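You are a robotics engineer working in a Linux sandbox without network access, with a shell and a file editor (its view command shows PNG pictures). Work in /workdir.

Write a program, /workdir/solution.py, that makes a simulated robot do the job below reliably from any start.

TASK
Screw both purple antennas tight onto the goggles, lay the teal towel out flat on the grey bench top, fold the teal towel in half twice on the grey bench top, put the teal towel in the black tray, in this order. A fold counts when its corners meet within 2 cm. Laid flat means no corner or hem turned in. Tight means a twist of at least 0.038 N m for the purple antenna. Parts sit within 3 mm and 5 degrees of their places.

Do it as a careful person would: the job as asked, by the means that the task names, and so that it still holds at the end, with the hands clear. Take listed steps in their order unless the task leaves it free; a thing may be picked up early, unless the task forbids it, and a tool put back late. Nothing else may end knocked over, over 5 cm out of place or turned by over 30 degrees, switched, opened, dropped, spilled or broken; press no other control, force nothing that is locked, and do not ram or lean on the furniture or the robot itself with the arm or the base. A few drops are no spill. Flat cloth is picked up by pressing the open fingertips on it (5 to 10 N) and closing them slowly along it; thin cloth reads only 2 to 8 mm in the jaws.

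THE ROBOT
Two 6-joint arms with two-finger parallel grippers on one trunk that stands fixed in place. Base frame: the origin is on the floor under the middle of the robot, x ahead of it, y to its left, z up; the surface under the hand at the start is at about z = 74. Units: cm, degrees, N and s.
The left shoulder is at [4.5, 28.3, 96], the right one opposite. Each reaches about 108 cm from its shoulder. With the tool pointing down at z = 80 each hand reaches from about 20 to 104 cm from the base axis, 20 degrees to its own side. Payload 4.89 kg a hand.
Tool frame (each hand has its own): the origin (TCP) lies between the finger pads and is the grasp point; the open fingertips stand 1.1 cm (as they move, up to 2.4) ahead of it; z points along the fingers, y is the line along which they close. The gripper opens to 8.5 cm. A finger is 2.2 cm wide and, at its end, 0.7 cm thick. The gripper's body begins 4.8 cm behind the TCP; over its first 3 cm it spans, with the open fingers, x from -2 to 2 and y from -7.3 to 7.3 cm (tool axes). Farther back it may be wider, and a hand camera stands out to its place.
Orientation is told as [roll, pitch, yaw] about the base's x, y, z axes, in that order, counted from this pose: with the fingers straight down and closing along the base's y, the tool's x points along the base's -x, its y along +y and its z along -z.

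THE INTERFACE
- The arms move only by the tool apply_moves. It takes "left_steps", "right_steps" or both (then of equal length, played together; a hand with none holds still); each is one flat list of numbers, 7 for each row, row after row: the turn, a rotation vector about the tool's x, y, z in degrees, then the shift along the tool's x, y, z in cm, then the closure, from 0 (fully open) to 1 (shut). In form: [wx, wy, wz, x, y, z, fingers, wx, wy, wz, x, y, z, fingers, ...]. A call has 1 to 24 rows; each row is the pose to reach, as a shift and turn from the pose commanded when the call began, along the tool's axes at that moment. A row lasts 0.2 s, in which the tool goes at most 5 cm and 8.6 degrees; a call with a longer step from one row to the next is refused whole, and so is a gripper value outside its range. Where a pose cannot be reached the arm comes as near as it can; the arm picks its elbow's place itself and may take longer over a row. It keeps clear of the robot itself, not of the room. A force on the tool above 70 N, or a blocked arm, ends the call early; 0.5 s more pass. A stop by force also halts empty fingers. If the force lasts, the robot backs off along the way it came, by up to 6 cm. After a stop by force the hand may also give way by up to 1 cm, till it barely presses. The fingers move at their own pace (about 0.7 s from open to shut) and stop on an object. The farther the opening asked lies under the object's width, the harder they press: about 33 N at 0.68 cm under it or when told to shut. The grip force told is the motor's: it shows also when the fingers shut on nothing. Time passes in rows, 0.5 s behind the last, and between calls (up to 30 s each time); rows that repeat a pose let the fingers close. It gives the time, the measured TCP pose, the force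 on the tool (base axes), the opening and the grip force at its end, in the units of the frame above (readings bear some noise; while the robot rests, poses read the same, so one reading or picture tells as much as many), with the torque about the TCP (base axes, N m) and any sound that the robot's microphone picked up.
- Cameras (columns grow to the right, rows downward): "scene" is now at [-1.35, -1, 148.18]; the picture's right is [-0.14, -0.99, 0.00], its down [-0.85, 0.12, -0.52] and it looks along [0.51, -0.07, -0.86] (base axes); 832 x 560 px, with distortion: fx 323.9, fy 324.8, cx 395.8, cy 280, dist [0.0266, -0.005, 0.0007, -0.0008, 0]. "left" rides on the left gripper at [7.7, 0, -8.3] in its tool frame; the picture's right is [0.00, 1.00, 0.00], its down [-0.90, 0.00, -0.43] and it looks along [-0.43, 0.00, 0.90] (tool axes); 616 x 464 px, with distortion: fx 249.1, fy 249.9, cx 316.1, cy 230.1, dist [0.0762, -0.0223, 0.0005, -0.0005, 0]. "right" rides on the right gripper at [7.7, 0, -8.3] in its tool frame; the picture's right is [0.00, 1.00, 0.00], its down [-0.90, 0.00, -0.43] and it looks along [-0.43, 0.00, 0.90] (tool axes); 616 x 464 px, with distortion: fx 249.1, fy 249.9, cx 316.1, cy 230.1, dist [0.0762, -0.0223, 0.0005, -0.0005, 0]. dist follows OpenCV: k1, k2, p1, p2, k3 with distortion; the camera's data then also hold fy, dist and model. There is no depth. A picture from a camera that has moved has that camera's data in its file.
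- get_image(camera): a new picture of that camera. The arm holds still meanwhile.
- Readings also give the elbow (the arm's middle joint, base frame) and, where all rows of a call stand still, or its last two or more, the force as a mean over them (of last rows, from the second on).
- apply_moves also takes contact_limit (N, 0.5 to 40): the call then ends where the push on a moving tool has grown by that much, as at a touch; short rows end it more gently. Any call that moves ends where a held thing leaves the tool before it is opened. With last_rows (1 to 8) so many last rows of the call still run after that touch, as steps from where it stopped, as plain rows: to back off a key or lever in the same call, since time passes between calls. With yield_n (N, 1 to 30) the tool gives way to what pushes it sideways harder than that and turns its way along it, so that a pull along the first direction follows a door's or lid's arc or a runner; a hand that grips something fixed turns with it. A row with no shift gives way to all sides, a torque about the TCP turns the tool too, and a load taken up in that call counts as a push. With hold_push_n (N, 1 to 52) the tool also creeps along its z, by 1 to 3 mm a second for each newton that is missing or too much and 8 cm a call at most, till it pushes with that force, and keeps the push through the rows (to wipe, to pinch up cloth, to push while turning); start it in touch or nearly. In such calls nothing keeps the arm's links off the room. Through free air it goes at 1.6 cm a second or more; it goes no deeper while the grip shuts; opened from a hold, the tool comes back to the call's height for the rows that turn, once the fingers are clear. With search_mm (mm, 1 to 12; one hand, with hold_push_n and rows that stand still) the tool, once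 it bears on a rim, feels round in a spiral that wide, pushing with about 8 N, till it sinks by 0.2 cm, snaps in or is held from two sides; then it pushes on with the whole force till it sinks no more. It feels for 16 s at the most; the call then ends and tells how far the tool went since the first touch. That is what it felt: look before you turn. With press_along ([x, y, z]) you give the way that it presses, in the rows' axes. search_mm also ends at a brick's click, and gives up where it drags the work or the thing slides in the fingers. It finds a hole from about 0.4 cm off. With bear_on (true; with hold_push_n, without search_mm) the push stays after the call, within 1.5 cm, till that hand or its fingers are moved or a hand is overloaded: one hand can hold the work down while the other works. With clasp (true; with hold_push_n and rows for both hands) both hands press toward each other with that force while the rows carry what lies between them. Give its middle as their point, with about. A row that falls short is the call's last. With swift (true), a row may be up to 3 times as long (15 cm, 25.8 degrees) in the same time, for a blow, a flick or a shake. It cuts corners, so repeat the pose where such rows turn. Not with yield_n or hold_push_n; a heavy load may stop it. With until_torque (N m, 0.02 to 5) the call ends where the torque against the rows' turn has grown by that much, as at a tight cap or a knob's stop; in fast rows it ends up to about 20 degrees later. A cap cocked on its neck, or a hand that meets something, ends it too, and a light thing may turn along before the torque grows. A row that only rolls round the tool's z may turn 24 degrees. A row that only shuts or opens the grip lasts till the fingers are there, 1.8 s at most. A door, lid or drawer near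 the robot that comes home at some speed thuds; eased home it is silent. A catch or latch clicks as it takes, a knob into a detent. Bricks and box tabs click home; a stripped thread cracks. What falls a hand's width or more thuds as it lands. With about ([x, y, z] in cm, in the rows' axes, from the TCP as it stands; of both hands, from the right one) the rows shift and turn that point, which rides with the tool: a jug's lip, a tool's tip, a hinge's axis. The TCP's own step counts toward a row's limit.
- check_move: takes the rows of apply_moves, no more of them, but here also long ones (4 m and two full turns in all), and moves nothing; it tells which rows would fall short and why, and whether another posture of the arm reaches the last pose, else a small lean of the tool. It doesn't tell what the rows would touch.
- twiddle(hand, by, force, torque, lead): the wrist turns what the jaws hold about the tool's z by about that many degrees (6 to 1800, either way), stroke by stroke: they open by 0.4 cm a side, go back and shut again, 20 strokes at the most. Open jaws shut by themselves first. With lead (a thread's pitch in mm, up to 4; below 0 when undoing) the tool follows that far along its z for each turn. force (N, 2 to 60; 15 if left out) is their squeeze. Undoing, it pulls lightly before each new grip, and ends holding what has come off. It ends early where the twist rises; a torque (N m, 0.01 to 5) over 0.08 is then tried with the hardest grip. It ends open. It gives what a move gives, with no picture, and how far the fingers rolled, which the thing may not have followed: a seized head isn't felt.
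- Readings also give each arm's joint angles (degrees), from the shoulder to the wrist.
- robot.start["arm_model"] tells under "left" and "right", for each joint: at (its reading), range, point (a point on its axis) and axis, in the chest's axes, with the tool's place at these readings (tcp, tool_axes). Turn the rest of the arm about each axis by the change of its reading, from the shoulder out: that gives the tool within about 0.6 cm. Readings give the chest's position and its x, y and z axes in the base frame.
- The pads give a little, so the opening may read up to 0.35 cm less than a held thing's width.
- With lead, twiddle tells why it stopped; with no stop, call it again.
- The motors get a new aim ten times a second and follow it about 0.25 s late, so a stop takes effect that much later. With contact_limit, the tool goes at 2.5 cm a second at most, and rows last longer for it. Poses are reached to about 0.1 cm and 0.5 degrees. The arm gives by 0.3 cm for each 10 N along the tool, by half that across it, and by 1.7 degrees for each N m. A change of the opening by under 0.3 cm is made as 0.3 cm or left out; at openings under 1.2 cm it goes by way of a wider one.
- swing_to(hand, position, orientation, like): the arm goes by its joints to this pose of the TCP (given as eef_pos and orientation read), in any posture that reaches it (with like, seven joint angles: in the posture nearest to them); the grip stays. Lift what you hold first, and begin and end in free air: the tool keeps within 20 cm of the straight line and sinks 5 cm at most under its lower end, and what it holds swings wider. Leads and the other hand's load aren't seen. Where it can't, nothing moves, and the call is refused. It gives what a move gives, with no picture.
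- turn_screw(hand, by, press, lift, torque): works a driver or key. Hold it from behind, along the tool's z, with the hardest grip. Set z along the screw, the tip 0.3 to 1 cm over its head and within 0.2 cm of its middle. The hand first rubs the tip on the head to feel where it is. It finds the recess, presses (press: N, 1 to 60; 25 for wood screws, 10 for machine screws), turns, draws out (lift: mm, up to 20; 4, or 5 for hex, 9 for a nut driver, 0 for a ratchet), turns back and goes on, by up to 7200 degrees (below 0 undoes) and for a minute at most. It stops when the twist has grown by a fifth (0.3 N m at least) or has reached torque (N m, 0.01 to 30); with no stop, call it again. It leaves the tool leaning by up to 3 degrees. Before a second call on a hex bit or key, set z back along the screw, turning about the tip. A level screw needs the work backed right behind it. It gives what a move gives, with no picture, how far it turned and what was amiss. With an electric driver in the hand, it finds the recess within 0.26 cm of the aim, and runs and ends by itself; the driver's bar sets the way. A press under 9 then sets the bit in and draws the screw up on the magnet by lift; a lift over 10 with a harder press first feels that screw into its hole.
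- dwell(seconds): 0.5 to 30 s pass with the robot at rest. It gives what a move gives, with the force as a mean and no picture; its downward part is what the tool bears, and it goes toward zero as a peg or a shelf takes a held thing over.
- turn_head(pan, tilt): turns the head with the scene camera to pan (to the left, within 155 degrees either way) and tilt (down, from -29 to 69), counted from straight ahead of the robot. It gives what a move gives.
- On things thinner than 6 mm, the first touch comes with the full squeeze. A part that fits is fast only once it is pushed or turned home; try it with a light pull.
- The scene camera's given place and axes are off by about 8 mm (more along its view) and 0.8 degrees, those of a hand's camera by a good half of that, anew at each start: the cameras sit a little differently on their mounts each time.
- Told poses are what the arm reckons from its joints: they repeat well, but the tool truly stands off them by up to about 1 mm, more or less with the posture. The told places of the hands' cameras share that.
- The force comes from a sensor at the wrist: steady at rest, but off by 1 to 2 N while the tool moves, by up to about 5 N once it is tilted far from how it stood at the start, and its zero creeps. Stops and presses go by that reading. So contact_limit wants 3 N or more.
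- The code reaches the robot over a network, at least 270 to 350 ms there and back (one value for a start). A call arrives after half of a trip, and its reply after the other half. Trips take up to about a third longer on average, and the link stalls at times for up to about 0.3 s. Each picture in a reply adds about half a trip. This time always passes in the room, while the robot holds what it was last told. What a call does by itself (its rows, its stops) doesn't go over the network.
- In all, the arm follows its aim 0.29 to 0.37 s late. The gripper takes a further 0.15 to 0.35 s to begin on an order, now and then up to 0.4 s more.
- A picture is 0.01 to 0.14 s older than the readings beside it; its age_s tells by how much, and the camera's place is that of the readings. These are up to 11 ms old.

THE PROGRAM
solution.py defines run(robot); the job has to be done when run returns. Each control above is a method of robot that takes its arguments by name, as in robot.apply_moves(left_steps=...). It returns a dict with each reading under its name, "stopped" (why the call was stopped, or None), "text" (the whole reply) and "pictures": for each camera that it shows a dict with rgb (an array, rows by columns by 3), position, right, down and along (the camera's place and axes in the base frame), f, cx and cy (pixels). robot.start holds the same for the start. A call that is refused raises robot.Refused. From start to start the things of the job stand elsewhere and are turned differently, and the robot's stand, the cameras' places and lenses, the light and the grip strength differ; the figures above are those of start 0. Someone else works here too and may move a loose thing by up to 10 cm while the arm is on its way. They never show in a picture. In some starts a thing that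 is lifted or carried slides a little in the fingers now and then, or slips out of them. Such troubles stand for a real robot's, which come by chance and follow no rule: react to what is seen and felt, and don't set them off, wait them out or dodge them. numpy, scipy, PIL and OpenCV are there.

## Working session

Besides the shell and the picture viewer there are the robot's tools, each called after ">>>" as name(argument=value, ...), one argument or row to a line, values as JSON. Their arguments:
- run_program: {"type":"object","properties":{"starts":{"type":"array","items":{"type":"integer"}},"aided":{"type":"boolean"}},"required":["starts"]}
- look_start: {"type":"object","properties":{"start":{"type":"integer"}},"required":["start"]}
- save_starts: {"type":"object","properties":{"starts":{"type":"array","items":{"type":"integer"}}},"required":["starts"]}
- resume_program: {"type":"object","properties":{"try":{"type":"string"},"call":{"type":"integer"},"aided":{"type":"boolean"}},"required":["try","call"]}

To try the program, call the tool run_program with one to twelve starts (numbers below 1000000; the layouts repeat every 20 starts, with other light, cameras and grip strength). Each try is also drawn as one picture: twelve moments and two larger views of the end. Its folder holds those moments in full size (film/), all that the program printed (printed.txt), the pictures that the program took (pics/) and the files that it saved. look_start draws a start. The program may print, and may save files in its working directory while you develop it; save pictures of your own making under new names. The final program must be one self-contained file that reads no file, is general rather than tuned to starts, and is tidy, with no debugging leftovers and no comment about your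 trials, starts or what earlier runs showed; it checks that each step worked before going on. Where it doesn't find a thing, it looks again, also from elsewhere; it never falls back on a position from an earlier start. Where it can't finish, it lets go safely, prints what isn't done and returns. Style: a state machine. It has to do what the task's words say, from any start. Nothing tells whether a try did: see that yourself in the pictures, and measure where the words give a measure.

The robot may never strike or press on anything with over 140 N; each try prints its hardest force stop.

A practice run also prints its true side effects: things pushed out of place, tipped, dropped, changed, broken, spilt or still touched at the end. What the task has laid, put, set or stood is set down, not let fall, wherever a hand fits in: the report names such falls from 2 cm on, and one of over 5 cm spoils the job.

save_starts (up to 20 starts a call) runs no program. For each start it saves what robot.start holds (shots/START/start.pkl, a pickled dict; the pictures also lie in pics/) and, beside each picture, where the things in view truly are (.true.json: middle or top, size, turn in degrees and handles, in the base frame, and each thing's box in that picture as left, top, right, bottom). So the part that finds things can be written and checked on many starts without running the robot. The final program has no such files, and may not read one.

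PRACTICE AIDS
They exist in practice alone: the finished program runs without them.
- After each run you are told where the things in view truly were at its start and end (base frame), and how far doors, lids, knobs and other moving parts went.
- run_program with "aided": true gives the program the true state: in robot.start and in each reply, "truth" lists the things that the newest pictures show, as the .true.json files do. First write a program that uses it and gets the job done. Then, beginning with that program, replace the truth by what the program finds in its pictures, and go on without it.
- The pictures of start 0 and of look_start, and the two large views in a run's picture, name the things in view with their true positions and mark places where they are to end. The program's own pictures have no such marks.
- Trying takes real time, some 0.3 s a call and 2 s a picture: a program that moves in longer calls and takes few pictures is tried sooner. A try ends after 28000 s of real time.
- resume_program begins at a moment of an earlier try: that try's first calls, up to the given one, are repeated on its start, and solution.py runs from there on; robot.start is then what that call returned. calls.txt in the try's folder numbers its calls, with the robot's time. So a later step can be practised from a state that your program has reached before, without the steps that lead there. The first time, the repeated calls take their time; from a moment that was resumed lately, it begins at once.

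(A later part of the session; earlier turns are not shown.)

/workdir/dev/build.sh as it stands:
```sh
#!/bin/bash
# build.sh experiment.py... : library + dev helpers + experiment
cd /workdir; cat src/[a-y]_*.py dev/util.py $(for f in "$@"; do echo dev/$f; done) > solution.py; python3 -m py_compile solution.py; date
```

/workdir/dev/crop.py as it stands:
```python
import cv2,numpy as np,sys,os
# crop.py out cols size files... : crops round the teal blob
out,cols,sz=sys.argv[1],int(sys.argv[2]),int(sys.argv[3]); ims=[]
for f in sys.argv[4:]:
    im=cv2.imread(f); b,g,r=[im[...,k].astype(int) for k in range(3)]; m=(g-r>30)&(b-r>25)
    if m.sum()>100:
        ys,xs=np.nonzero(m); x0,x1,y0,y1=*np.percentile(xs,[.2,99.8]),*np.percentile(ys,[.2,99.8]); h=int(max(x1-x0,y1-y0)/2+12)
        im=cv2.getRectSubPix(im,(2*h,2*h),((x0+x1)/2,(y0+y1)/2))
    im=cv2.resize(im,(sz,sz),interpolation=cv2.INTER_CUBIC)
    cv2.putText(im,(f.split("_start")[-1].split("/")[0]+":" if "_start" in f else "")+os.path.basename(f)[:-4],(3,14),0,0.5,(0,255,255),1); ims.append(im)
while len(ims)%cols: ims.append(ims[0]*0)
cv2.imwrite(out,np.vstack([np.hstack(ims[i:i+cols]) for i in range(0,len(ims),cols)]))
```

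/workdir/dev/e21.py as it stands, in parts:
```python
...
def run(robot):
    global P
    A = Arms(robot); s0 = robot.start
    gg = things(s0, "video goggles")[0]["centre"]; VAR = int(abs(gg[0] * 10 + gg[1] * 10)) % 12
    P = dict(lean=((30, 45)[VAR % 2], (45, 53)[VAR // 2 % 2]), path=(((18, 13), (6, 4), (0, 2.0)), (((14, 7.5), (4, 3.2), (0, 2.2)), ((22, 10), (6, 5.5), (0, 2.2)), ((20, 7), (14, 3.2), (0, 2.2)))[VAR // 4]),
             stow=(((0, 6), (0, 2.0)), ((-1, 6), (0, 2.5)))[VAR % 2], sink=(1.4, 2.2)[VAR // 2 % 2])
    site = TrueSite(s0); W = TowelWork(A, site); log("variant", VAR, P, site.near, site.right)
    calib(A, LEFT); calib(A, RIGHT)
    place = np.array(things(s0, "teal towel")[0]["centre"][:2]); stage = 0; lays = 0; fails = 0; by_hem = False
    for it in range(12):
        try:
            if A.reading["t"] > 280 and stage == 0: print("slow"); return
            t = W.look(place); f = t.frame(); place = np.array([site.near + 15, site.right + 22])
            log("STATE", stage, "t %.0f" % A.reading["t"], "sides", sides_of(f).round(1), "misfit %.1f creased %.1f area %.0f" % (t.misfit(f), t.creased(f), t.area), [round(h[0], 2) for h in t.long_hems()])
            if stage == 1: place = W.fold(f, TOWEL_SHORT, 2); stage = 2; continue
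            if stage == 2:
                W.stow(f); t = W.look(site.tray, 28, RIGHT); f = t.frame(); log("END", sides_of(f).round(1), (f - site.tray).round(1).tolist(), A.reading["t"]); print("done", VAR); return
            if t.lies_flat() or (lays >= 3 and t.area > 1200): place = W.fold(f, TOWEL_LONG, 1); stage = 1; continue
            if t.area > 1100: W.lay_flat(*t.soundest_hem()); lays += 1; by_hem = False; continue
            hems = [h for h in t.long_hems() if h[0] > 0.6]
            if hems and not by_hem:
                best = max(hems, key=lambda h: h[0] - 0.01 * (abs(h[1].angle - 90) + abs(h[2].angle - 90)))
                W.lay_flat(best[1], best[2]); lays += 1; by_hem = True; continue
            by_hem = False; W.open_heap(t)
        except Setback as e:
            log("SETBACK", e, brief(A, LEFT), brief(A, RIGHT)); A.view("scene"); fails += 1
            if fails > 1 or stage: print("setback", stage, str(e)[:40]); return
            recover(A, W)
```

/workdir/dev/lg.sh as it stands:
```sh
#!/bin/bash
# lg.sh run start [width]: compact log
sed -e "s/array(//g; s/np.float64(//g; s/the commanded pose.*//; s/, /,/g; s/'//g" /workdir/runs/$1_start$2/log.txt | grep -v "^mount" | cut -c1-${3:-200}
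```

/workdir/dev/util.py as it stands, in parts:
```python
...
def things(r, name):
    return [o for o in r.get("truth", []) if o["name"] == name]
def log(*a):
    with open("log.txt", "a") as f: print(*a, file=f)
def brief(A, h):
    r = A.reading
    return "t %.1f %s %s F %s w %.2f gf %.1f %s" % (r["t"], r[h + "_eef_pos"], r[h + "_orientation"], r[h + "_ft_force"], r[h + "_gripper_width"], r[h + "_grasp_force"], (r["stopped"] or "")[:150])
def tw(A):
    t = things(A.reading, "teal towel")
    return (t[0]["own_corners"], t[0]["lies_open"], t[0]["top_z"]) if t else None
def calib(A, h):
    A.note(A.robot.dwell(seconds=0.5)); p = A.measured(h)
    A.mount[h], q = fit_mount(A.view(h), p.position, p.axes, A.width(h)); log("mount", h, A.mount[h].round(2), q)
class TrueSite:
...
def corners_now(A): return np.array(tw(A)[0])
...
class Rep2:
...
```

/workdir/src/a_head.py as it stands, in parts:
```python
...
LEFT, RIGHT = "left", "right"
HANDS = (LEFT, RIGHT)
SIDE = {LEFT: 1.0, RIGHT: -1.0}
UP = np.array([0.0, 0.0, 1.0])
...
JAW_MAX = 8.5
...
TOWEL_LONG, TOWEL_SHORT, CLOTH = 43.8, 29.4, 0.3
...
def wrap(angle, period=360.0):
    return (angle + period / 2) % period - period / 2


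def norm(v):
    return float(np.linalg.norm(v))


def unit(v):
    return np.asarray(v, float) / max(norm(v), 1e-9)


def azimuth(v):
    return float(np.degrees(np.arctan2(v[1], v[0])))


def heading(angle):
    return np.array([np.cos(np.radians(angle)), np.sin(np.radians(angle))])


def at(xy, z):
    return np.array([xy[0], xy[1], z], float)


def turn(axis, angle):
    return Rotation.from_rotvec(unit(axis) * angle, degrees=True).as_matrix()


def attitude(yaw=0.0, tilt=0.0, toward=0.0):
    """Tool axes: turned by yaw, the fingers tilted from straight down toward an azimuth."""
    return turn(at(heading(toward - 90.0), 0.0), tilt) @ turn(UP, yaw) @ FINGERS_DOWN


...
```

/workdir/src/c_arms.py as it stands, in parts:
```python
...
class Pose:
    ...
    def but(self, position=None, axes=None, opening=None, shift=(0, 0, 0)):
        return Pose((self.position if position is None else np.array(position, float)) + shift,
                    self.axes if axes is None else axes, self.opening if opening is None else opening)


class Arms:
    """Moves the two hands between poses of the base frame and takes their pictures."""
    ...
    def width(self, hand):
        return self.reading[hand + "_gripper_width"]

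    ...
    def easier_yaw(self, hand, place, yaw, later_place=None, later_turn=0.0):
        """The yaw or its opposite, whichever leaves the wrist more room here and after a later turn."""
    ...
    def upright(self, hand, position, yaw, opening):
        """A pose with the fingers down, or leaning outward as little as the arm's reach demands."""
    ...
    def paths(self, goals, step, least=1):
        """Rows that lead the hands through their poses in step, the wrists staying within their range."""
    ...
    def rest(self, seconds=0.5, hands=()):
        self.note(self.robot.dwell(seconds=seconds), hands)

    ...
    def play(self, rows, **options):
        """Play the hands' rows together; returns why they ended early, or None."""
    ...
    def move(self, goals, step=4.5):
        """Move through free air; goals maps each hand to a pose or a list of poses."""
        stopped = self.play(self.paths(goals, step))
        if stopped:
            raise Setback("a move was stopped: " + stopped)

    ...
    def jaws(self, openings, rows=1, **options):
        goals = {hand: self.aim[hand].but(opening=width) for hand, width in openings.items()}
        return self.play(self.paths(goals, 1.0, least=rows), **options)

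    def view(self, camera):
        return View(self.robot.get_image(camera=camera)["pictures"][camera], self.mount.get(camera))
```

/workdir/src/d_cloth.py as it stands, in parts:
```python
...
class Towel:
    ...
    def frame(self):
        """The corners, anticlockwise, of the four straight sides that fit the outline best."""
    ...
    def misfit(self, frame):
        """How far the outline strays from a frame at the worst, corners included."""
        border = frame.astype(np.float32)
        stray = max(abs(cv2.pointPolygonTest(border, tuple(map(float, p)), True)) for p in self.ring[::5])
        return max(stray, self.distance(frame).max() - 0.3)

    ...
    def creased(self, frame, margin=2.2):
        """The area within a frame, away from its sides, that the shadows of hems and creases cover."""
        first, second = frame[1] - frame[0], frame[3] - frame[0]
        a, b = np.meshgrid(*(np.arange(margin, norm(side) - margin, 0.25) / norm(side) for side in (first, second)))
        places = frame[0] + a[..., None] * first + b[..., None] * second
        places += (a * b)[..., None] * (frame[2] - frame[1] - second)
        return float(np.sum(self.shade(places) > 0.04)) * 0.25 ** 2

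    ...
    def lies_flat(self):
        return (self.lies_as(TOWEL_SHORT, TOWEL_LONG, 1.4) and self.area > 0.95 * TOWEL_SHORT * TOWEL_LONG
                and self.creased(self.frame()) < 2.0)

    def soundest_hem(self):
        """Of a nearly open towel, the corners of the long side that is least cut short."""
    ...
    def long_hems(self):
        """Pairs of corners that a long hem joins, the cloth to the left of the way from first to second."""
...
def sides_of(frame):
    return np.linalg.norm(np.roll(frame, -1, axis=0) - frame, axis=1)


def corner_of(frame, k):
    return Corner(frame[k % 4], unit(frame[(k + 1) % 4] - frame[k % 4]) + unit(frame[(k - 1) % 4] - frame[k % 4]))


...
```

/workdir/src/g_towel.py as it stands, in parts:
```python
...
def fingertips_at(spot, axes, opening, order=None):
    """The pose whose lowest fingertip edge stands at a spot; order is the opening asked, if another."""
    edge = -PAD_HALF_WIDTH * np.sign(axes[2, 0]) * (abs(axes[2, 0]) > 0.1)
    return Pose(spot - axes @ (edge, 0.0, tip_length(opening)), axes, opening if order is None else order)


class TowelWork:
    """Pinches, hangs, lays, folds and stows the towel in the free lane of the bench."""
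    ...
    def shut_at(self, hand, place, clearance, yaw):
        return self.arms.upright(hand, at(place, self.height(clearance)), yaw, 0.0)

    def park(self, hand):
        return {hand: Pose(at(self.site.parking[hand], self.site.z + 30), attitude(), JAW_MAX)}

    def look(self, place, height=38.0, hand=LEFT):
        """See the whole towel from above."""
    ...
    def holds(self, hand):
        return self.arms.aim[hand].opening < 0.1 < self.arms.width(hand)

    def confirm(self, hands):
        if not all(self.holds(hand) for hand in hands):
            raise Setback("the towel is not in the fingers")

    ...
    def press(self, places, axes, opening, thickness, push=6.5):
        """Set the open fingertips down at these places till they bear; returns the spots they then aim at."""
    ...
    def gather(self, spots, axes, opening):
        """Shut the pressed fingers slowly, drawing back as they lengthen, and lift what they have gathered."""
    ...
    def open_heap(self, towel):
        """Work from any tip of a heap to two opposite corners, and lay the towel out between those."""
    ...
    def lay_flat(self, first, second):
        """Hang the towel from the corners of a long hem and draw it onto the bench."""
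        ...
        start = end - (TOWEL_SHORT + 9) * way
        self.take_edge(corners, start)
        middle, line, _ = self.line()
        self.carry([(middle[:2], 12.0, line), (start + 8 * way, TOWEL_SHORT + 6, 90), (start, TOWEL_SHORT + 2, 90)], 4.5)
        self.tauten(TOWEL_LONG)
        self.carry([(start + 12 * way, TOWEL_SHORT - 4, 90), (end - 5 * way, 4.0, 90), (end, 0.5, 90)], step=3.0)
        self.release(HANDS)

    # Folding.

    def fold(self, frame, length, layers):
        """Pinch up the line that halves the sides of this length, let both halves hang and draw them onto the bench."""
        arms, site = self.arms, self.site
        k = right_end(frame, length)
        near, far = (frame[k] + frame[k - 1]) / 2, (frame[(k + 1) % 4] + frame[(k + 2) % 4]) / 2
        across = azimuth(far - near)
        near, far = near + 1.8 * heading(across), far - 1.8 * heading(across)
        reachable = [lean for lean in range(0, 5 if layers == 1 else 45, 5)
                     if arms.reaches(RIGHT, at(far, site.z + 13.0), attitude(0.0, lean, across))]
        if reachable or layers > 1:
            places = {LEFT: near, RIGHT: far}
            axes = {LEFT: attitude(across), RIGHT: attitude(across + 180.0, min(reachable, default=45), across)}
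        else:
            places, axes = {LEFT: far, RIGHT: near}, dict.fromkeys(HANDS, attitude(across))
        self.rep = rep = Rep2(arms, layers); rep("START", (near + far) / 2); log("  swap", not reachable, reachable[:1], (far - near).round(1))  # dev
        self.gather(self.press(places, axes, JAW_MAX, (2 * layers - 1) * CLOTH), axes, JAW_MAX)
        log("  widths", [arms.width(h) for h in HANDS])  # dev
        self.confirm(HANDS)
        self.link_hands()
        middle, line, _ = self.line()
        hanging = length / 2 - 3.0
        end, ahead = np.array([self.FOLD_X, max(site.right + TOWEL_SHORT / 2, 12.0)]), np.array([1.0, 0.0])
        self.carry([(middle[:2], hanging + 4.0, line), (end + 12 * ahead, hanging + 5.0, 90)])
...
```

```bash
cd /workdir; for s in 9 14 19; do echo "== $s"; bash dev/lg.sh 032 $s 190 | grep -vE "^(  press|variant)" | tail -32; done; ls runs/032_start9/pics | tr '\n' ' '
```

```text
== 9
LOOK [60.1  9.4] ([[59.6,10.8,74.3],[50.8,0.2,74.6],[67.2,10.9,75.0],[56.1,22.1,74.3]],0.24,82.4)
STATE 0 t 7 sides [16.7 17.2 14.3 25.4] misfit 2.9 creased 72.8 area 303 []
PQ left 0 2 1.5 ang 93 w 0.56 along -1.9 lat 0.0 z -1.5 t 24.5
TAIL [52.7 18.6] 84 78 len 48.0 ([[52.0,42.7,74.3],[51.7,19.5,74.3],[53.6,44.7,74.9],[65.3,66.8,77.1]],0.4,78.7)
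PQ left 0 1 0.8 ang 84 w 0.40 along 1.6 lat 0.1 z -2.2 t 60.2
TAIL [47.5 17.9] 105 67 len 50.1 ([[59.0,49.2,74.3],[63.8,63.0,76.2],[52.8,40.2,74.3],[47.6,17.5,75.2]],0.59,78.1)
PQ right 0 1 0.8 ang 105 w 0.36 along -1.2 lat -0.0 z -1.1 t 89.9
TAUT 49.3 -> 51.1 [0.1 0.8 1.2] [0.36,0.32]
LOOK [47.6 29.9] ([[59.9,39.0,74.3],[36.4,53.6,77.6],[59.7,21.8,74.8],[36.9,3.9,74.3]],0.59,77.6)
STATE 0 t 109 sides [50.8 25.1 22.5 24.9] misfit 3.7 creased 38.4 area 746 [1.0,0.35]
STOP stopped in row 10 (left hand): the force on the tool passed its limit at 70 N (the readings are from after the stop); 
PQ right 0 1 0.6 ang 96 w 0.32 along 1.1 lat 0.0 z -0.3 t 128.6
PQ left 0 1 0.6 ang 69 w 0.20 along 1.5 lat 0.0 z 1.2 t 128.6
TAUT 40.1 -> 42.5 [-0.3 -0.1  0.2  0.4  0.6  0.6  0.8] [0.2,0.2]
LOOK [52.4 26.7] ([[45.7,44.6,74.3],[67.9,46.0,74.9],[65.6,6.4,74.9],[36.2,7.0,74.6]],0.87,77.2)
STATE 0 t 154 sides [29.9 40.2 28.9 36.4] misfit 1.9 creased 0.0 area 1124 [1.0]
PQ right 0 1 0.6 ang 90 w 0.48 along -0.5 lat -0.1 z -0.8 t 171.6
PQ left 0 1 0.6 ang 90 w 0.32 along 0.6 lat -0.0 z -2.0 t 171.6
TAUT 40.1 -> 41.0 [-0.1  0.6  0.4  1.3] [0.32,0.48]
LOOK [52.4 26.6] ([[37.7,46.7,74.3],[66.4,47.1,74.6],[66.9,6.3,74.9],[38.3,5.3,74.3]],0.93,76.3)
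STATE 0 t 195 sides [28.7 39.9 30.  41.2] misfit 1.6 creased 0.0 area 1198 [1.0,0.72]
PQ left 0 1 0.6 ang 90 w 0.64 along -0.3 lat -0.2 z -2.4 t 211.9
PQ right 0 1 0.6 ang 90 w 0.00 along -0.2 lat 1.3 z -4.5 t 211.9
PQ right 1 1 0.6 ang 90 w 0.00 along -1.8 lat 0.7 z -4.7 t 229.2
PQ right 2 1 0.6 ang 90 w 0.52 along -1.8 lat 0.1 z -2.5 t 244.9
TAUT 37.0 -> 36.9 [-0.3  0.9] [0.64,0.52]
LOOK [51.9 27.2] ([[36.9,44.8,74.5],[64.9,48.5,74.4],[64.8,6.3,74.6],[36.4,7.4,74.3]],0.88,76.0)
STATE 0 t 264 sides [28.2 42.1 29.3 37.3] misfit 1.6 creased 0.5 area 1142 [1.0]
PQ right 0 1 0.6 ang 90 w 0.40 along -0.1 lat 0.0 z -1.3 t 282.4
PQ left 0 1 0.6 ang 90 w 0.24 along 0.4 lat 0.0 z -2.1 t 282.4
TAUT 41.1 -> 41.5 [-0.   0.6  2.1] [0.24,0.4]
== 14
LOOK [69.9 -8.6] ([[66.9,-6.7,74.3],[59.9,-17.9,74.6],[77.8,-15.8,74.9],[61.5,3.0,74.3]],0.26,81.1)
STATE 0 t 8 sides [21.2 15.3 16.  25.5] misfit 4.2 creased 91.8 area 321 []
PQ left 0 2 1.5 ang 87 w 0.44 along -1.1 lat -0.0 z -0.6 t 26.9
TAIL [47.3 10.8] 73 73 len 47.0 ([[59.2,13.1,75.3],[46.3,10.8,74.4],[68.5,32.3,74.3],[72.1,52.0,77.8]],0.46,78.1)
PQ left 0 1 0.8 ang 73 w 0.36 along 0.4 lat 0.0 z -2.1 t 64.8
TAIL [52.   6.2] 96 75 len 48.9 ([[67.0,36.0,74.3],[71.3,50.3,76.4],[57.6,30.2,74.3],[51.9,5.6,74.3]],0.46,78.9)
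PQ right 0 1 0.8 ang 96 w 0.31 along -1.5 lat -0.1 z -1.7 t 98.3
TAUT 48.3 -> 50.5 [0.4 0.7 0.6] [0.29,0.31]
LOOK [53.8 15.2] ([[67.0,25.9,74.8],[42.6,41.3,74.3],[63.7,7.6,74.9],[43.2,-9.8,76.2]],0.59,76.5)
STATE 0 t 118 sides [52.3 18.2 37.5 26.6] misfit 12.3 creased 34.2 area 737 [1.0]
STOP stopped in row 2 (left hand): the held thing left the tool; 
PQ right 0 1 0.6 ang 51 w 0.36 along -1.9 lat 0.0 z 0.4 t 137.0
PQ left 0 1 0.6 ang 97 w 0.00 along 0.2 lat 1.2 z -5.6 t 137.0
PQ left 1 1 0.6 ang 97 w 0.39 along 0.2 lat 0.1 z -0.7 t 154.4
TAUT 39.2 -> 39.6 [0.6 0.6 1.8] [0.39,0.31]
LOOK [60.7 12.4] ([[74.4,32.0,75.8],[46.4,33.4,74.3],[52.1,-4.7,74.3],[76.6,-8.1,74.3]],0.89,76.9)
STATE 0 t 175 sides [40.4 26.8 40.9 29.3] misfit 1.9 creased 7.6 area 1131 [0.78]
PQ right 0 1 0.6 ang 90 w 0.39 along -0.4 lat -0.0 z -2.2 t 192.6
PQ left 0 1 0.6 ang 90 w 0.52 along 0.8 lat 0.2 z -0.3 t 192.6
TAUT 40.0 -> 41.9 [0.4 0.4 0.7 0.6 1.2 2. ] [0.39,0.39]
LOOK [59.5 12.8] ([[73.9,33.1,76.0],[46.0,34.6,74.3],[46.5,-8.7,74.3],[75.2,-7.9,74.5]],0.95,76.0)
STATE 0 t 218 sides [43.5 28.8 40.5 28.8] misfit 1.5 creased 0.5 area 1207 [1.0,0.38]
PQ left 0 1 0.6 ang 90 w 0.23 along 0.6 lat -0.0 z -2.2 t 239.4
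PQ right 0 1 0.6 ang 90 w 0.52 along -1.5 lat -0.2 z -1.5 t 239.4
TAUT 41.3 -> 41.2 [0.6 1.6] [0.23,0.52]
LOOK [59.5 11.7] ([[73.7,33.8,74.9],[44.3,32.8,74.3],[44.2,-8.7,75.8],[72.6,-9.9,74.4]],0.94,76.3)
STATE 0 t 258 sides [27.6 43.4 29.7 40.6] misfit 2.6 creased 12.1 area 1200 [0.7,0.38]
PQ right 0 1 0.6 ang 90 w 0.31 along -0.0 lat -0.0 z -2.1 t 275.9
PQ left 0 1 0.6 ang 90 w 0.31 along 0.0 lat 0.0 z -1.0 t 275.9
TAUT 42.5 -> 42.9 [0.8 1.2 2. ] [0.31,0.31]
== 19
LOOK [62.9 18. ] ([[60.7,19.0,74.3],[54.9,6.8,74.7],[67.4,7.8,78.3],[57.8,31.1,74.3]],0.23,81.0)
STATE 0 t 7 sides [17.2 16.5 16.4 25.9] misfit 5.2 creased 59.1 area 300 []
PQ left 0 2 1.5 ang 80 w 0.55 along -1.7 lat 0.1 z -2.3 t 26.4
TAIL [63.6 22.9] 46 83 len 49.7 ([[54.8,42.5,74.3],[62.7,22.9,75.9],[65.1,54.7,74.3],[72.3,73.7,76.1]],0.44,78.6)
PQ right 0 1 0.8 ang 46 w 0.28 along -1.4 lat 0.0 z -0.5 t 54.5
TAUT 48.3 -> 50.1 [0.1 1.  1.3] [0.55,0.25]
LOOK [60.6 35.1] ([[72.0,15.0,74.4],[42.3,13.5,74.4],[78.9,31.5,74.3],[68.8,57.2,76.3]],0.6,76.9)
STATE 0 t 73 sides [25.4 38.2 19.1 51.2] misfit 11.9 creased 43.4 area 736 [1.0,0.35]
PQ right 0 1 0.6 ang 96 w 0.25 along -0.0 lat 0.0 z -1.3 t 92.2
PQ left 0 1 0.6 ang 48 w 0.25 along -0.2 lat 0.0 z -0.1 t 92.2
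TAUT 42.0 -> 42.9 [0.5 0.8 1.  1.6] [0.25,0.25]
LOOK [59.9 34.2] ([[73.6,12.4,74.7],[44.3,12.3,74.3],[47.2,55.7,75.0],[75.9,54.2,74.6]],0.96,75.0)
STATE 0 t 115 sides [29.6 41.2 28.9 43.5] misfit 1.4 creased 0.0 area 1238 [1.0,0.55]
STOP stopped in row 2 (right hand): the held thing left the tool; 
PQ left 0 1 0.6 ang 90 w 0.40 along -1.1 lat 0.0 z -0.9 t 132.5
PQ right 0 1 0.6 ang 90 w 0.00 along 0.0 lat 1.2 z -6.9 t 132.5
PQ right 1 1 0.6 ang 90 w 0.33 along -1.4 lat 0.4 z -3.3 t 149.7
STOP stopped in row 1 (right hand): the held thing left the tool; 
SETBACK a move was stopped: stopped in row 1 (right hand): the held thing left the tool; 
LOOK [86.4 46.5] ([[85.4,34.5,74.4],[85.8,42.9,75.9],[83.6,56.8,79.0],[92.0,56.8,74.9]],0.2,81.2)
STATE 0 t 177 sides [23.4  7.8 20.3 16.9] misfit 2.5 creased 39.0 area 241 []
PQ left 0 2 1.5 ang 104 w 0.55 along 3.5 lat 3.5 z 2.7 t 197.5
TAIL [68.5 36.6] 92 118 len 35.4 ([[56.6,54.8,74.3],[68.5,36.9,74.6],[64.3,45.1,76.1],[74.1,61.2,74.3]],0.29,81.4)
PQ left 0 1 0.8 ang 92 w 0.65 along -0.7 lat 0.0 z -2.1 t 237.6
TAIL [61.5 20.6] 95 91 len 52.3 ([[57.2,49.2,75.0],[72.0,72.7,76.5],[41.6,42.9,74.3],[61.6,20.7,74.3]],0.64,76.9)
PQ right 0 1 0.8 ang 95 w 0.47 along -0.2 lat -0.0 z -2.2 t 269.1
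TAUT 51.4 -> 50.6 [-0.4] [0.35,0.47]
000_left.json 000_left.png 000_right.json 000_right.png 000_scene.json 000_scene.png 003_left.json 003_left.png 005_right.json 005_right.png 008_left.json 008_left.png 011_left.json 011_left.png 026_right.json 026_right.png 033_left.json 033_left.png 048_right.json 048_right.png 051_right.json 051_right.png 070_left.json 070_left.png 073_right.json 073_right.png 074_left.json 074_left.png 098_left.json 098_left.png 101_right.json 101_right.png 102_left.json 102_left.png 121_left.json 121_left.png 123_left.json 123_left.png 125_right.json 125_right.png 136_right.json 136_right.png 148_right.json 148_right.png 163_left.json 163_left.png 165_right.json 165_right.png 166_left.json 166_left.png 
```

```bash
cd /workdir; ls runs/032_start14/pics/*left.png | xargs -n1 basename | tr '\n' ' '; python3 - <<'E'
import glob,json,os
out=[]
for s in (9,14):
    fs=sorted(glob.glob(f'runs/032_start{s}/pics/*_left.png'))
    def z(f):
        j=json.load(open(f[:-4]+'.json')); j=j['camera'] if isinstance(j.get('camera'),dict) else j; return j['position'][2]
    fs=[f for f in fs if z(f)>115][-4:]
    out+=fs
os.system('python3 dev/crop.py v/a.png 4 380 '+' '.join(out))
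E
```

```text
000_left.png 003_left.png 008_left.png 011_left.png 033_left.png 072_left.png 075_left.png 089_left.png 106_left.png 110_left.png 131_left.png 133_left.png 153_left.png 156_left.png 
```

View /workdir/v/a.png

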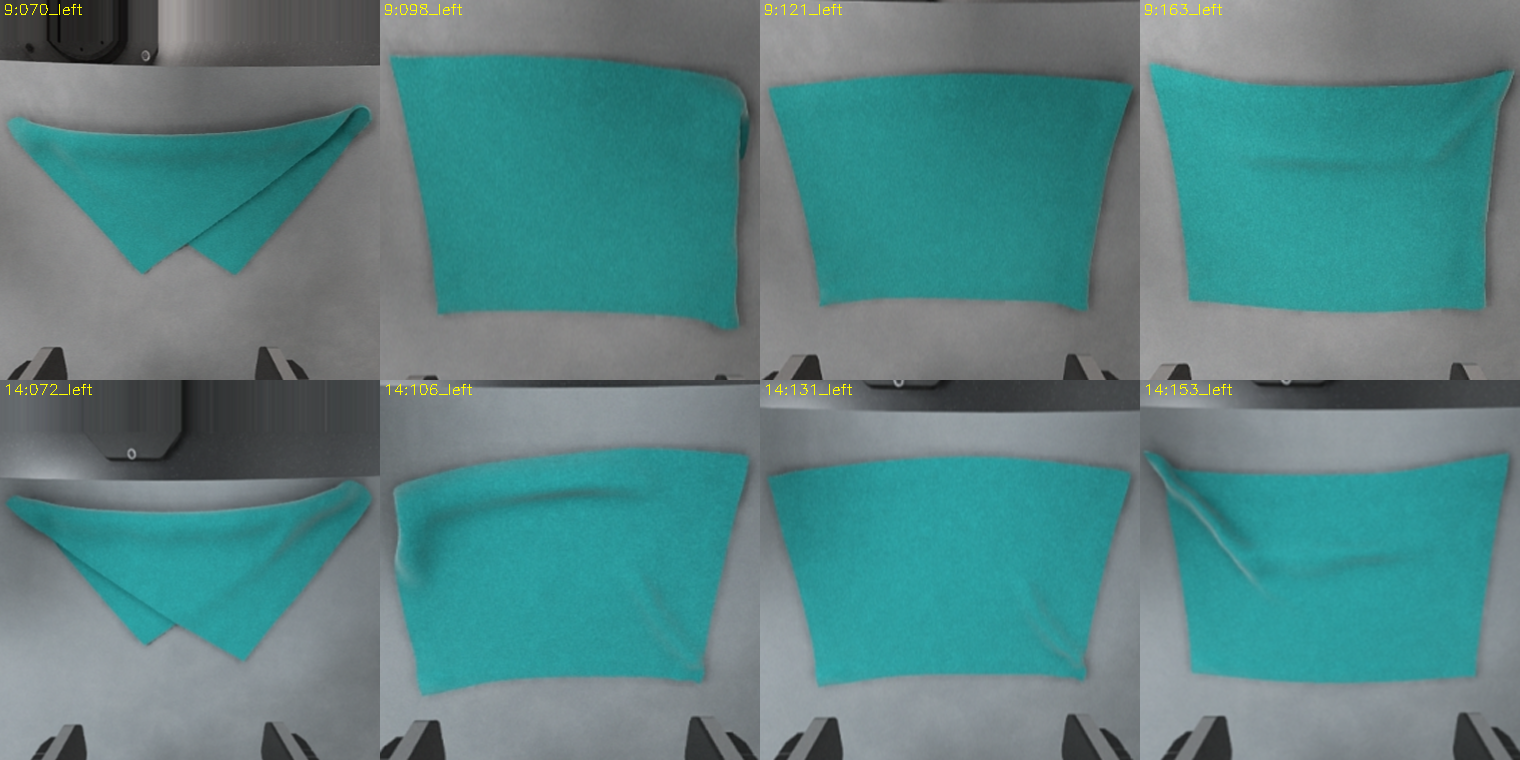

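```bash
cd /workdir; python3 - <<'E'
import glob,re,ast,numpy as np
L=[]
for f in sorted(glob.glob('runs/02[5-9]_*/log.txt')+glob.glob('runs/03*_*/log.txt')):
    for l in open(f):
        if l.startswith('LOOK'):
            m=re.search(r'\((\[\[.*\]\]), ([\d.]+), ([\d.]+)\)',l)
            if not m: continue
            c=np.array(ast.literal_eval(m.group(1))); o=float(m.group(2)); tz=float(m.group(3))
            if o>0.85:
                s=np.linalg.norm(np.roll(c,-1,0)-c,axis=1); i=np.argsort(s)
                L.append((o,tz,*s[i])); 
L=np.array(sorted(L))
for r in L: print(' '.join('%.2f'%r[0:1][0:1][0] if k==0 else '%.1f'%v for k,v in enumerate(r)), end=' | ')
E
cat shots/0/pics/*scene.true.json | python3 -c "
import json,sys
d=json.load(sys.stdin); d=d if isinstance(d,list) else d.get('things',d)
print([o for o in d if 'teal' in o['name']])"
```

```text
0.87 77.2 22.3 29.4 38.8 39.7 | 0.88 76.0 28.2 28.4 37.4 42.2 | 0.89 76.9 24.7 28.1 38.5 40.2 | 0.92 77.4 27.5 28.8 40.6 43.6 | 0.93 76.3 28.6 28.7 40.8 41.4 | 0.93 76.6 28.9 29.1 39.5 43.7 | 0.93 77.0 26.9 29.4 40.3 41.5 | 0.94 75.7 28.8 29.1 40.1 43.9 | 0.94 76.3 28.5 29.4 41.5 43.7 | 0.94 76.4 27.4 29.4 42.2 43.9 | 0.95 75.9 26.1 29.1 39.6 41.9 | 0.95 76.0 28.0 28.7 41.0 43.3 | 0.95 76.2 28.3 28.7 41.6 43.8 | 0.96 75.0 28.7 29.3 41.9 43.5 | 0.96 75.2 27.9 29.1 42.0 43.4 | 0.96 75.2 28.4 29.2 42.5 43.7 | 0.96 75.3 28.3 28.8 41.7 43.4 | 0.96 75.9 28.1 29.1 42.3 43.6 | 0.96 76.3 28.0 29.1 42.2 43.8 | 0.97 74.7 28.7 29.2 42.7 43.7 | 0.97 74.7 29.0 29.2 42.2 43.7 | 0.97 75.1 28.9 28.9 42.3 43.7 | 0.97 75.1 29.1 29.4 42.4 43.8 | 0.97 75.1 29.1 29.1 42.8 43.8 | 0.97 75.2 28.0 29.5 42.3 43.5 | 0.97 75.3 28.7 29.1 42.3 43.4 | 0.98 74.7 29.0 29.4 42.6 43.7 | 0.98 74.8 28.8 29.4 41.9 43.6 | 0.98 74.8 28.9 29.5 42.4 43.8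 | 0.98 74.8 29.1 29.1 42.9 43.8 | 0.98 75.0 29.3 29.3 42.8 43.8 | 0.98 75.1 28.8 28.9 42.6 43.6 | 0.98 75.1 28.9 29.2 42.6 43.7 | 0.98 75.1 29.1 29.1 43.1 43.8 | 0.98 75.1 29.1 29.4 42.8 43.9 | 0.99 74.8 29.2 29.4 42.3 43.7 | 0.99 74.9 29.1 29.3 42.6 43.8 | 0.99 74.9 29.2 29.2 42.7 43.9 | 0.99 75.0 29.1 29.5 42.7 43.6 | 0.99 75.0 29.2 29.3 42.5 43.9 | 0.99 75.1 28.8 29.4 42.6 43.7 | 0.99 75.1 29.0 29.3 42.6 43.7 | 0.99 75.1 29.1 29.1 42.5 43.8 | 0.99 75.2 29.0 29.2 42.6 43.6 | 1.00 74.8 29.3 29.4 42.8 43.9 | [{'name': 'teal towel', 'centre': [47.5, 4.2, 76.1], 'corners': [[38.9, -5.5, 74.7], [56.9, -2.2, 74.3], [64.9, 5.4, 74.3], [40.1, 15.3, 75.2]], 'top_z': 81.2, 'own_corners': [[45.8, 6.1, 74.3], [38.9, -5.5, 74.7], [64.9, 5.4, 74.3], [40.1, 15.3, 75.2]], 'lies_open': 0.32, 'box': [309, 222, 398, 301]}]
```

```bash
cd /workdir; python3 - <<'E'
import glob,json
T=[]
for s in range(20):
    d=json.load(open(glob.glob(f'shots/{s}/pics/*scene.true.json')[0])); d=d if isinstance(d,list) else d.get('things',d)
    g=[o for o in d if 'goggles' in o['name']][0]; T.append(g['centre'][:2])
open('dev/util.py','a').write("LAYOUTS = %s\ndef layout(s0): return int(np.argmin(np.linalg.norm(np.array(LAYOUTS) - things(s0, 'video goggles')[0]['centre'][:2], axis=1)))\n" % T)
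print(T)
E
cp src/g_towel.py dev/g_towel_032.py
python3 - <<'E'
import re
p='/workdir/src/g_towel.py'; s=open(p).read()
s=s.replace('''    # Folding.
''','''    def smooth(self, first, second):
        """Set the fingertips down inside the two corners of a long hem and draw the hem straight."""
        corners = dict(zip((RIGHT, LEFT), sorted((first, second), key=lambda corner: corner.tip[1])))
        hem = corners[LEFT].tip - corners[RIGHT].tip
        stroke = at(unit(hem), 0.0) * (max(TOWEL_LONG - norm(hem), 0.0) / 2 + 0.6)
        axes = dict.fromkeys(HANDS, attitude(azimuth(hem) - 90.0))
        spots = self.press({hand: c.tip + 3.2 * c.inward for hand, c in corners.items()}, axes, 1.5, CLOTH, 4.0)
        self.arms.move({hand: [fingertips_at(spots[hand] + SIDE[hand] * stroke + rise * UP, axes[hand], 1.5)
                               for rise in (0.0, 1.0)] for hand in HANDS}, step=0.4)
        self.arms.move({hand: self.arms.aim[hand].but(shift=10 * UP) for hand in HANDS})

    # Folding.
''')
s=s.replace('''        near, far = near + 1.8 * heading(across), far - 1.8 * heading(across)
''','''        bites = (1.8, 1.8) if layers == 1 else P["bites"]
        near, far = near + bites[0] * heading(across), far - bites[1] * heading(across)
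''')
s=s.replace('''        self.rep = rep = Rep2(arms, layers); rep("START"''','''        upper = heading(across + (90.0 if places[LEFT] is near else -90.0))
        places = {hand: place + P["shift"][layers - 1] * upper for hand, place in places.items()}
        self.rep = rep = Rep2(arms, layers); rep("START"''')
open(p,'w').write(s)
E
cat > dev/e22.py <<'E'
def recover(A, W):
    hs = [h for h in HANDS if W.holds(h)]
    if hs: A.play(A.paths({h: A.upright(h, at(A.aim[h].position, 79), A.yaw(h), 0) for h in hs}, 3))
    A.jaws(dict.fromkeys(HANDS, 5)); A.play(A.paths({h: A.aim[h].but(at(A.aim[h].position, max(95, A.aim[h].position[2]))) for h in HANDS}, 4))
def packet_corner(frame):
    k = int(np.argmax(frame @ (1.0, -1.0)))
    short_side, long_side = sorted((frame[(k + 1) % 4] - frame[k], frame[k - 1] - frame[k]), key=norm)
    return frame[k], short_side, long_side
def sweep(W, frame, depth, shut):
    A = W.arms; tip, s, l = packet_corner(frame); inward = unit(unit(s) + unit(l)); mean = corners_now(A)[:, :2].mean(axis=0)
    log("  frame corner - mean", (tip - mean).round(1))
    yaw = A.easier_yaw(RIGHT, mean, azimuth(inward)); axes = {RIGHT: attitude(yaw)}
    A.move(W.park(LEFT))
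    spot = W.press({RIGHT: mean + depth * inward}, axes, 7.5, 0.0, 4.0)[RIGHT]
    widths = [*np.arange(7.0, shut, -0.5), shut, shut, shut]
    A.play({RIGHT: [fingertips_at(spot, axes[RIGHT], b, w) for b, w in zip([7.5] + widths, widths)]}); W.rep("SWEPT", mean); log("  w", A.width(RIGHT))
    A.play({RIGHT: [fingertips_at(spot + 0.2 * UP, axes[RIGHT], shut, 5.0)] * 4}); A.move({RIGHT: A.aim[RIGHT].but(shift=8 * UP)}); A.rest(1.0); W.rep("T1", mean)
def tamp(W, frame, over):
    A = W.arms; tip, s, l = packet_corner(frame); c = corners_now(A)[:, :2]; mean = c.mean(axis=0); us, ul = unit(s), unit(l)
    goal = mean + us * (((c - mean) @ us).max() + over) + ul * (((c - mean) @ ul).max() + over)
    W.press({LEFT: mean + 9 * us + 15 * ul}, {LEFT: attitude(0, 15, -90)}, 2.0, 7 * CLOTH, 4.0)
    for way, side in ((us, ul), (ul, us)):
        ax = attitude(A.easier_yaw(RIGHT, mean, azimuth(way))); lane = goal - 1.1 * way - 0.6 * side
        pose = lambda back, z: fingertips_at(at(lane - back * way, 74 + z), ax, 1.3)
        A.move({RIGHT: [pose(5.5, 6.0), pose(5.5, 0.2)]}); A.move({RIGHT: [pose(0, 0.2)]}, step=0.8); W.rep("  pushed", mean)
        A.move({RIGHT: [pose(2.5, 0.2), pose(3.5, 6.0)]}, step=2.5); W.rep("  back", mean)
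    A.move({LEFT: A.aim[LEFT].but(shift=10 * UP)}); A.rest(1.0); W.rep("T2", mean)
def stow_corner(W, frame, depth):
    arms, site = W.arms, W.site
    tip, s, l = packet_corner(frame); inward = unit(unit(s) + unit(l)); mean = corners_now(arms)[:, :2].mean(axis=0)
    grip = mean + depth * inward; diagonal = 2 * (frame.mean(axis=0) - grip); length = norm(diagonal) - depth
    turning = wrap(site.tray_heading + 180.0 - azimuth(l))
    end = site.tray + turn(UP, turning)[:2, :2] @ (grip - frame.mean(axis=0)); trail = heading(azimuth(diagonal) + turning)
    start = end + (length - 4.0) * trail
    yaw = arms.easier_yaw(RIGHT, grip, azimuth(inward), end, turning); axes = {RIGHT: attitude(yaw)}
    arms.move(W.park(LEFT))
    W.gather(W.press({RIGHT: grip}, axes, JAW_MAX, 0.0, 4.0), axes, JAW_MAX); log("  width", arms.width(RIGHT)); W.rep("SGRIP")
    W.confirm([RIGHT])
    arms.move({RIGHT: [W.shut_at(RIGHT, grip + 0.3 * diagonal, 0.6 * length, yaw), W.shut_at(RIGHT, grip + 0.5 * diagonal, length + 12, yaw),
                       W.shut_at(RIGHT, start, length + 12, yaw + turning), W.shut_at(RIGHT, start, length + 1, yaw + turning)]}, step=3.5)
    W.confirm([RIGHT]); W.rep("SHANG")
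    arms.move({RIGHT: [W.shut_at(RIGHT, place, clearance, yaw + turning) for place, clearance in ((start - 7 * trail, length - 6), (end, 6), (end, 1.0))]}, step=2.5)
    W.rep("STOWED"); arms.jaws({RIGHT: 4.0}, rows=4); arms.move({RIGHT: arms.aim[RIGHT].but(shift=14 * UP)}); arms.rest(1.0); W.rep("FREE")
def hem_of(t, f):
    ks = [k for k in range(4) if sides_of(f)[k] > 35]; cs = [corner_of(f, k) for k in range(4)]
    for c in cs: c.tip = t.ring[np.argmin(t.ring @ c.inward)]
    return sorted(((cs[k], cs[(k + 1) % 4]) for k in ks), key=lambda h: norm(h[0].tip - h[1].tip))
def run(robot):
    global P
    A = Arms(robot); s0 = robot.start
    VAR = [3, 5, 10, 11, 13, 15, 16, 18, 2, 8, 17, 9].index(layout(s0))
    P = dict(lean=(45, 45), path=(((18, 13), (6, 4), (0, 2.0)), ((20, 7), (14, 3.2), (0, 2.2))), bites=(1.6, (2.6, 3.4)[VAR % 2]), shift=((0.45, 0.8)[VAR // 2 % 2], 0.35),
             t1=((0.3, 1.0), (1.0, 1.0), (0.6, 0.4))[VAR // 4], over=(0.5, 1.2)[VAR // 3 % 2], sd=(1.5, 2.3)[VAR // 6])
    site = TrueSite(s0); W = TowelWork(A, site); log("variant", VAR, {k: P[k] for k in list(P)[2:]}, site.near, site.right)
    calib(A, LEFT); calib(A, RIGHT)
    place = np.array(things(s0, "teal towel")[0]["centre"][:2]); stage = 0; lays = 0; fails = 0; by_hem = False; smoothed = False
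    for it in range(16):
        try:
            if A.reading["t"] > 260 and stage == 0: print("slow"); return
            t = W.look(place); f = t.frame(); place = np.array([site.near + 15, site.right + 22])
            log("STATE", stage, "t %.0f" % A.reading["t"], "sides", sides_of(f).round(1), "misfit %.1f creased %.1f area %.0f" % (t.misfit(f), t.creased(f), t.area), [round(h[0], 2) for h in t.long_hems()])
            if stage == 1: place = W.fold(f, TOWEL_SHORT, 2); stage = 2; continue
            if stage == 2: sweep(W, f, *P["t1"]); tamp(W, f, P["over"]); place = f.mean(axis=0); stage = 3; continue
            if stage == 3:
                stow_corner(W, f, P["sd"]); t = W.look(site.tray, 28, RIGHT); f = t.frame(); log("END", sides_of(f).round(1), (f - site.tray).round(1).tolist(), A.reading["t"]); print("done", VAR); return
            if t.area > 1150 and not smoothed and t.misfit(f) < 2.2:
                for h in hem_of(t, f):
                    log("SMOOTH %.1f" % norm(h[0].tip - h[1].tip))
                    if norm(h[0].tip - h[1].tip) < 43.0: W.smooth(*h); c = corners_now(A); log("SMOOTHED", sides_of(c).round(1), tw(A)[1:])
                smoothed = True; continue
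            if t.lies_flat() or (lays >= 3 and t.area > 1200): place = W.fold(f, TOWEL_LONG, 1); stage = 1; continue
            smoothed = False
            if t.area > 1100: W.lay_flat(*t.soundest_hem()); lays += 1; by_hem = False; continue
            hems = [h for h in t.long_hems() if h[0] > 0.6]
            if hems and not by_hem:
                best = max(hems, key=lambda h: h[0] - 0.01 * (abs(h[1].angle - 90) + abs(h[2].angle - 90)))
                W.lay_flat(best[1], best[2]); lays += 1; by_hem = True; continue
            by_hem = False; W.open_heap(t)
        except Setback as e:
            log("SETBACK", e, brief(A, LEFT), brief(A, RIGHT)); A.view("scene"); fails += 1
            if fails > 1 or stage not in (0, 2): print("setback", stage, str(e)[:40]); return
            recover(A, W)
            if stage == 2: stage = 3; place = f.mean(axis=0)
E
bash dev/build.sh e22.py
```

```text
[[31.5, -10.3], [41.7, -35.2], [49.7, -9.7], [45.1, -24.2], [49.9, -23.1], [35.6, -13.6], [35.1, -13.2], [40.3, -16.4], [43.9, -14.4], [41.3, -12.8], [47.6, -18.3], [46.4, -28.5], [30.9, -9.5], [43.9, -18.8], [49.6, -26.7], [31.9, -14.1], [39.0, -25.7], [35.4, -25.6], [53.7, -29.3], [55.5, -4.1]]
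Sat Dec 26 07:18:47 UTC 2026
```

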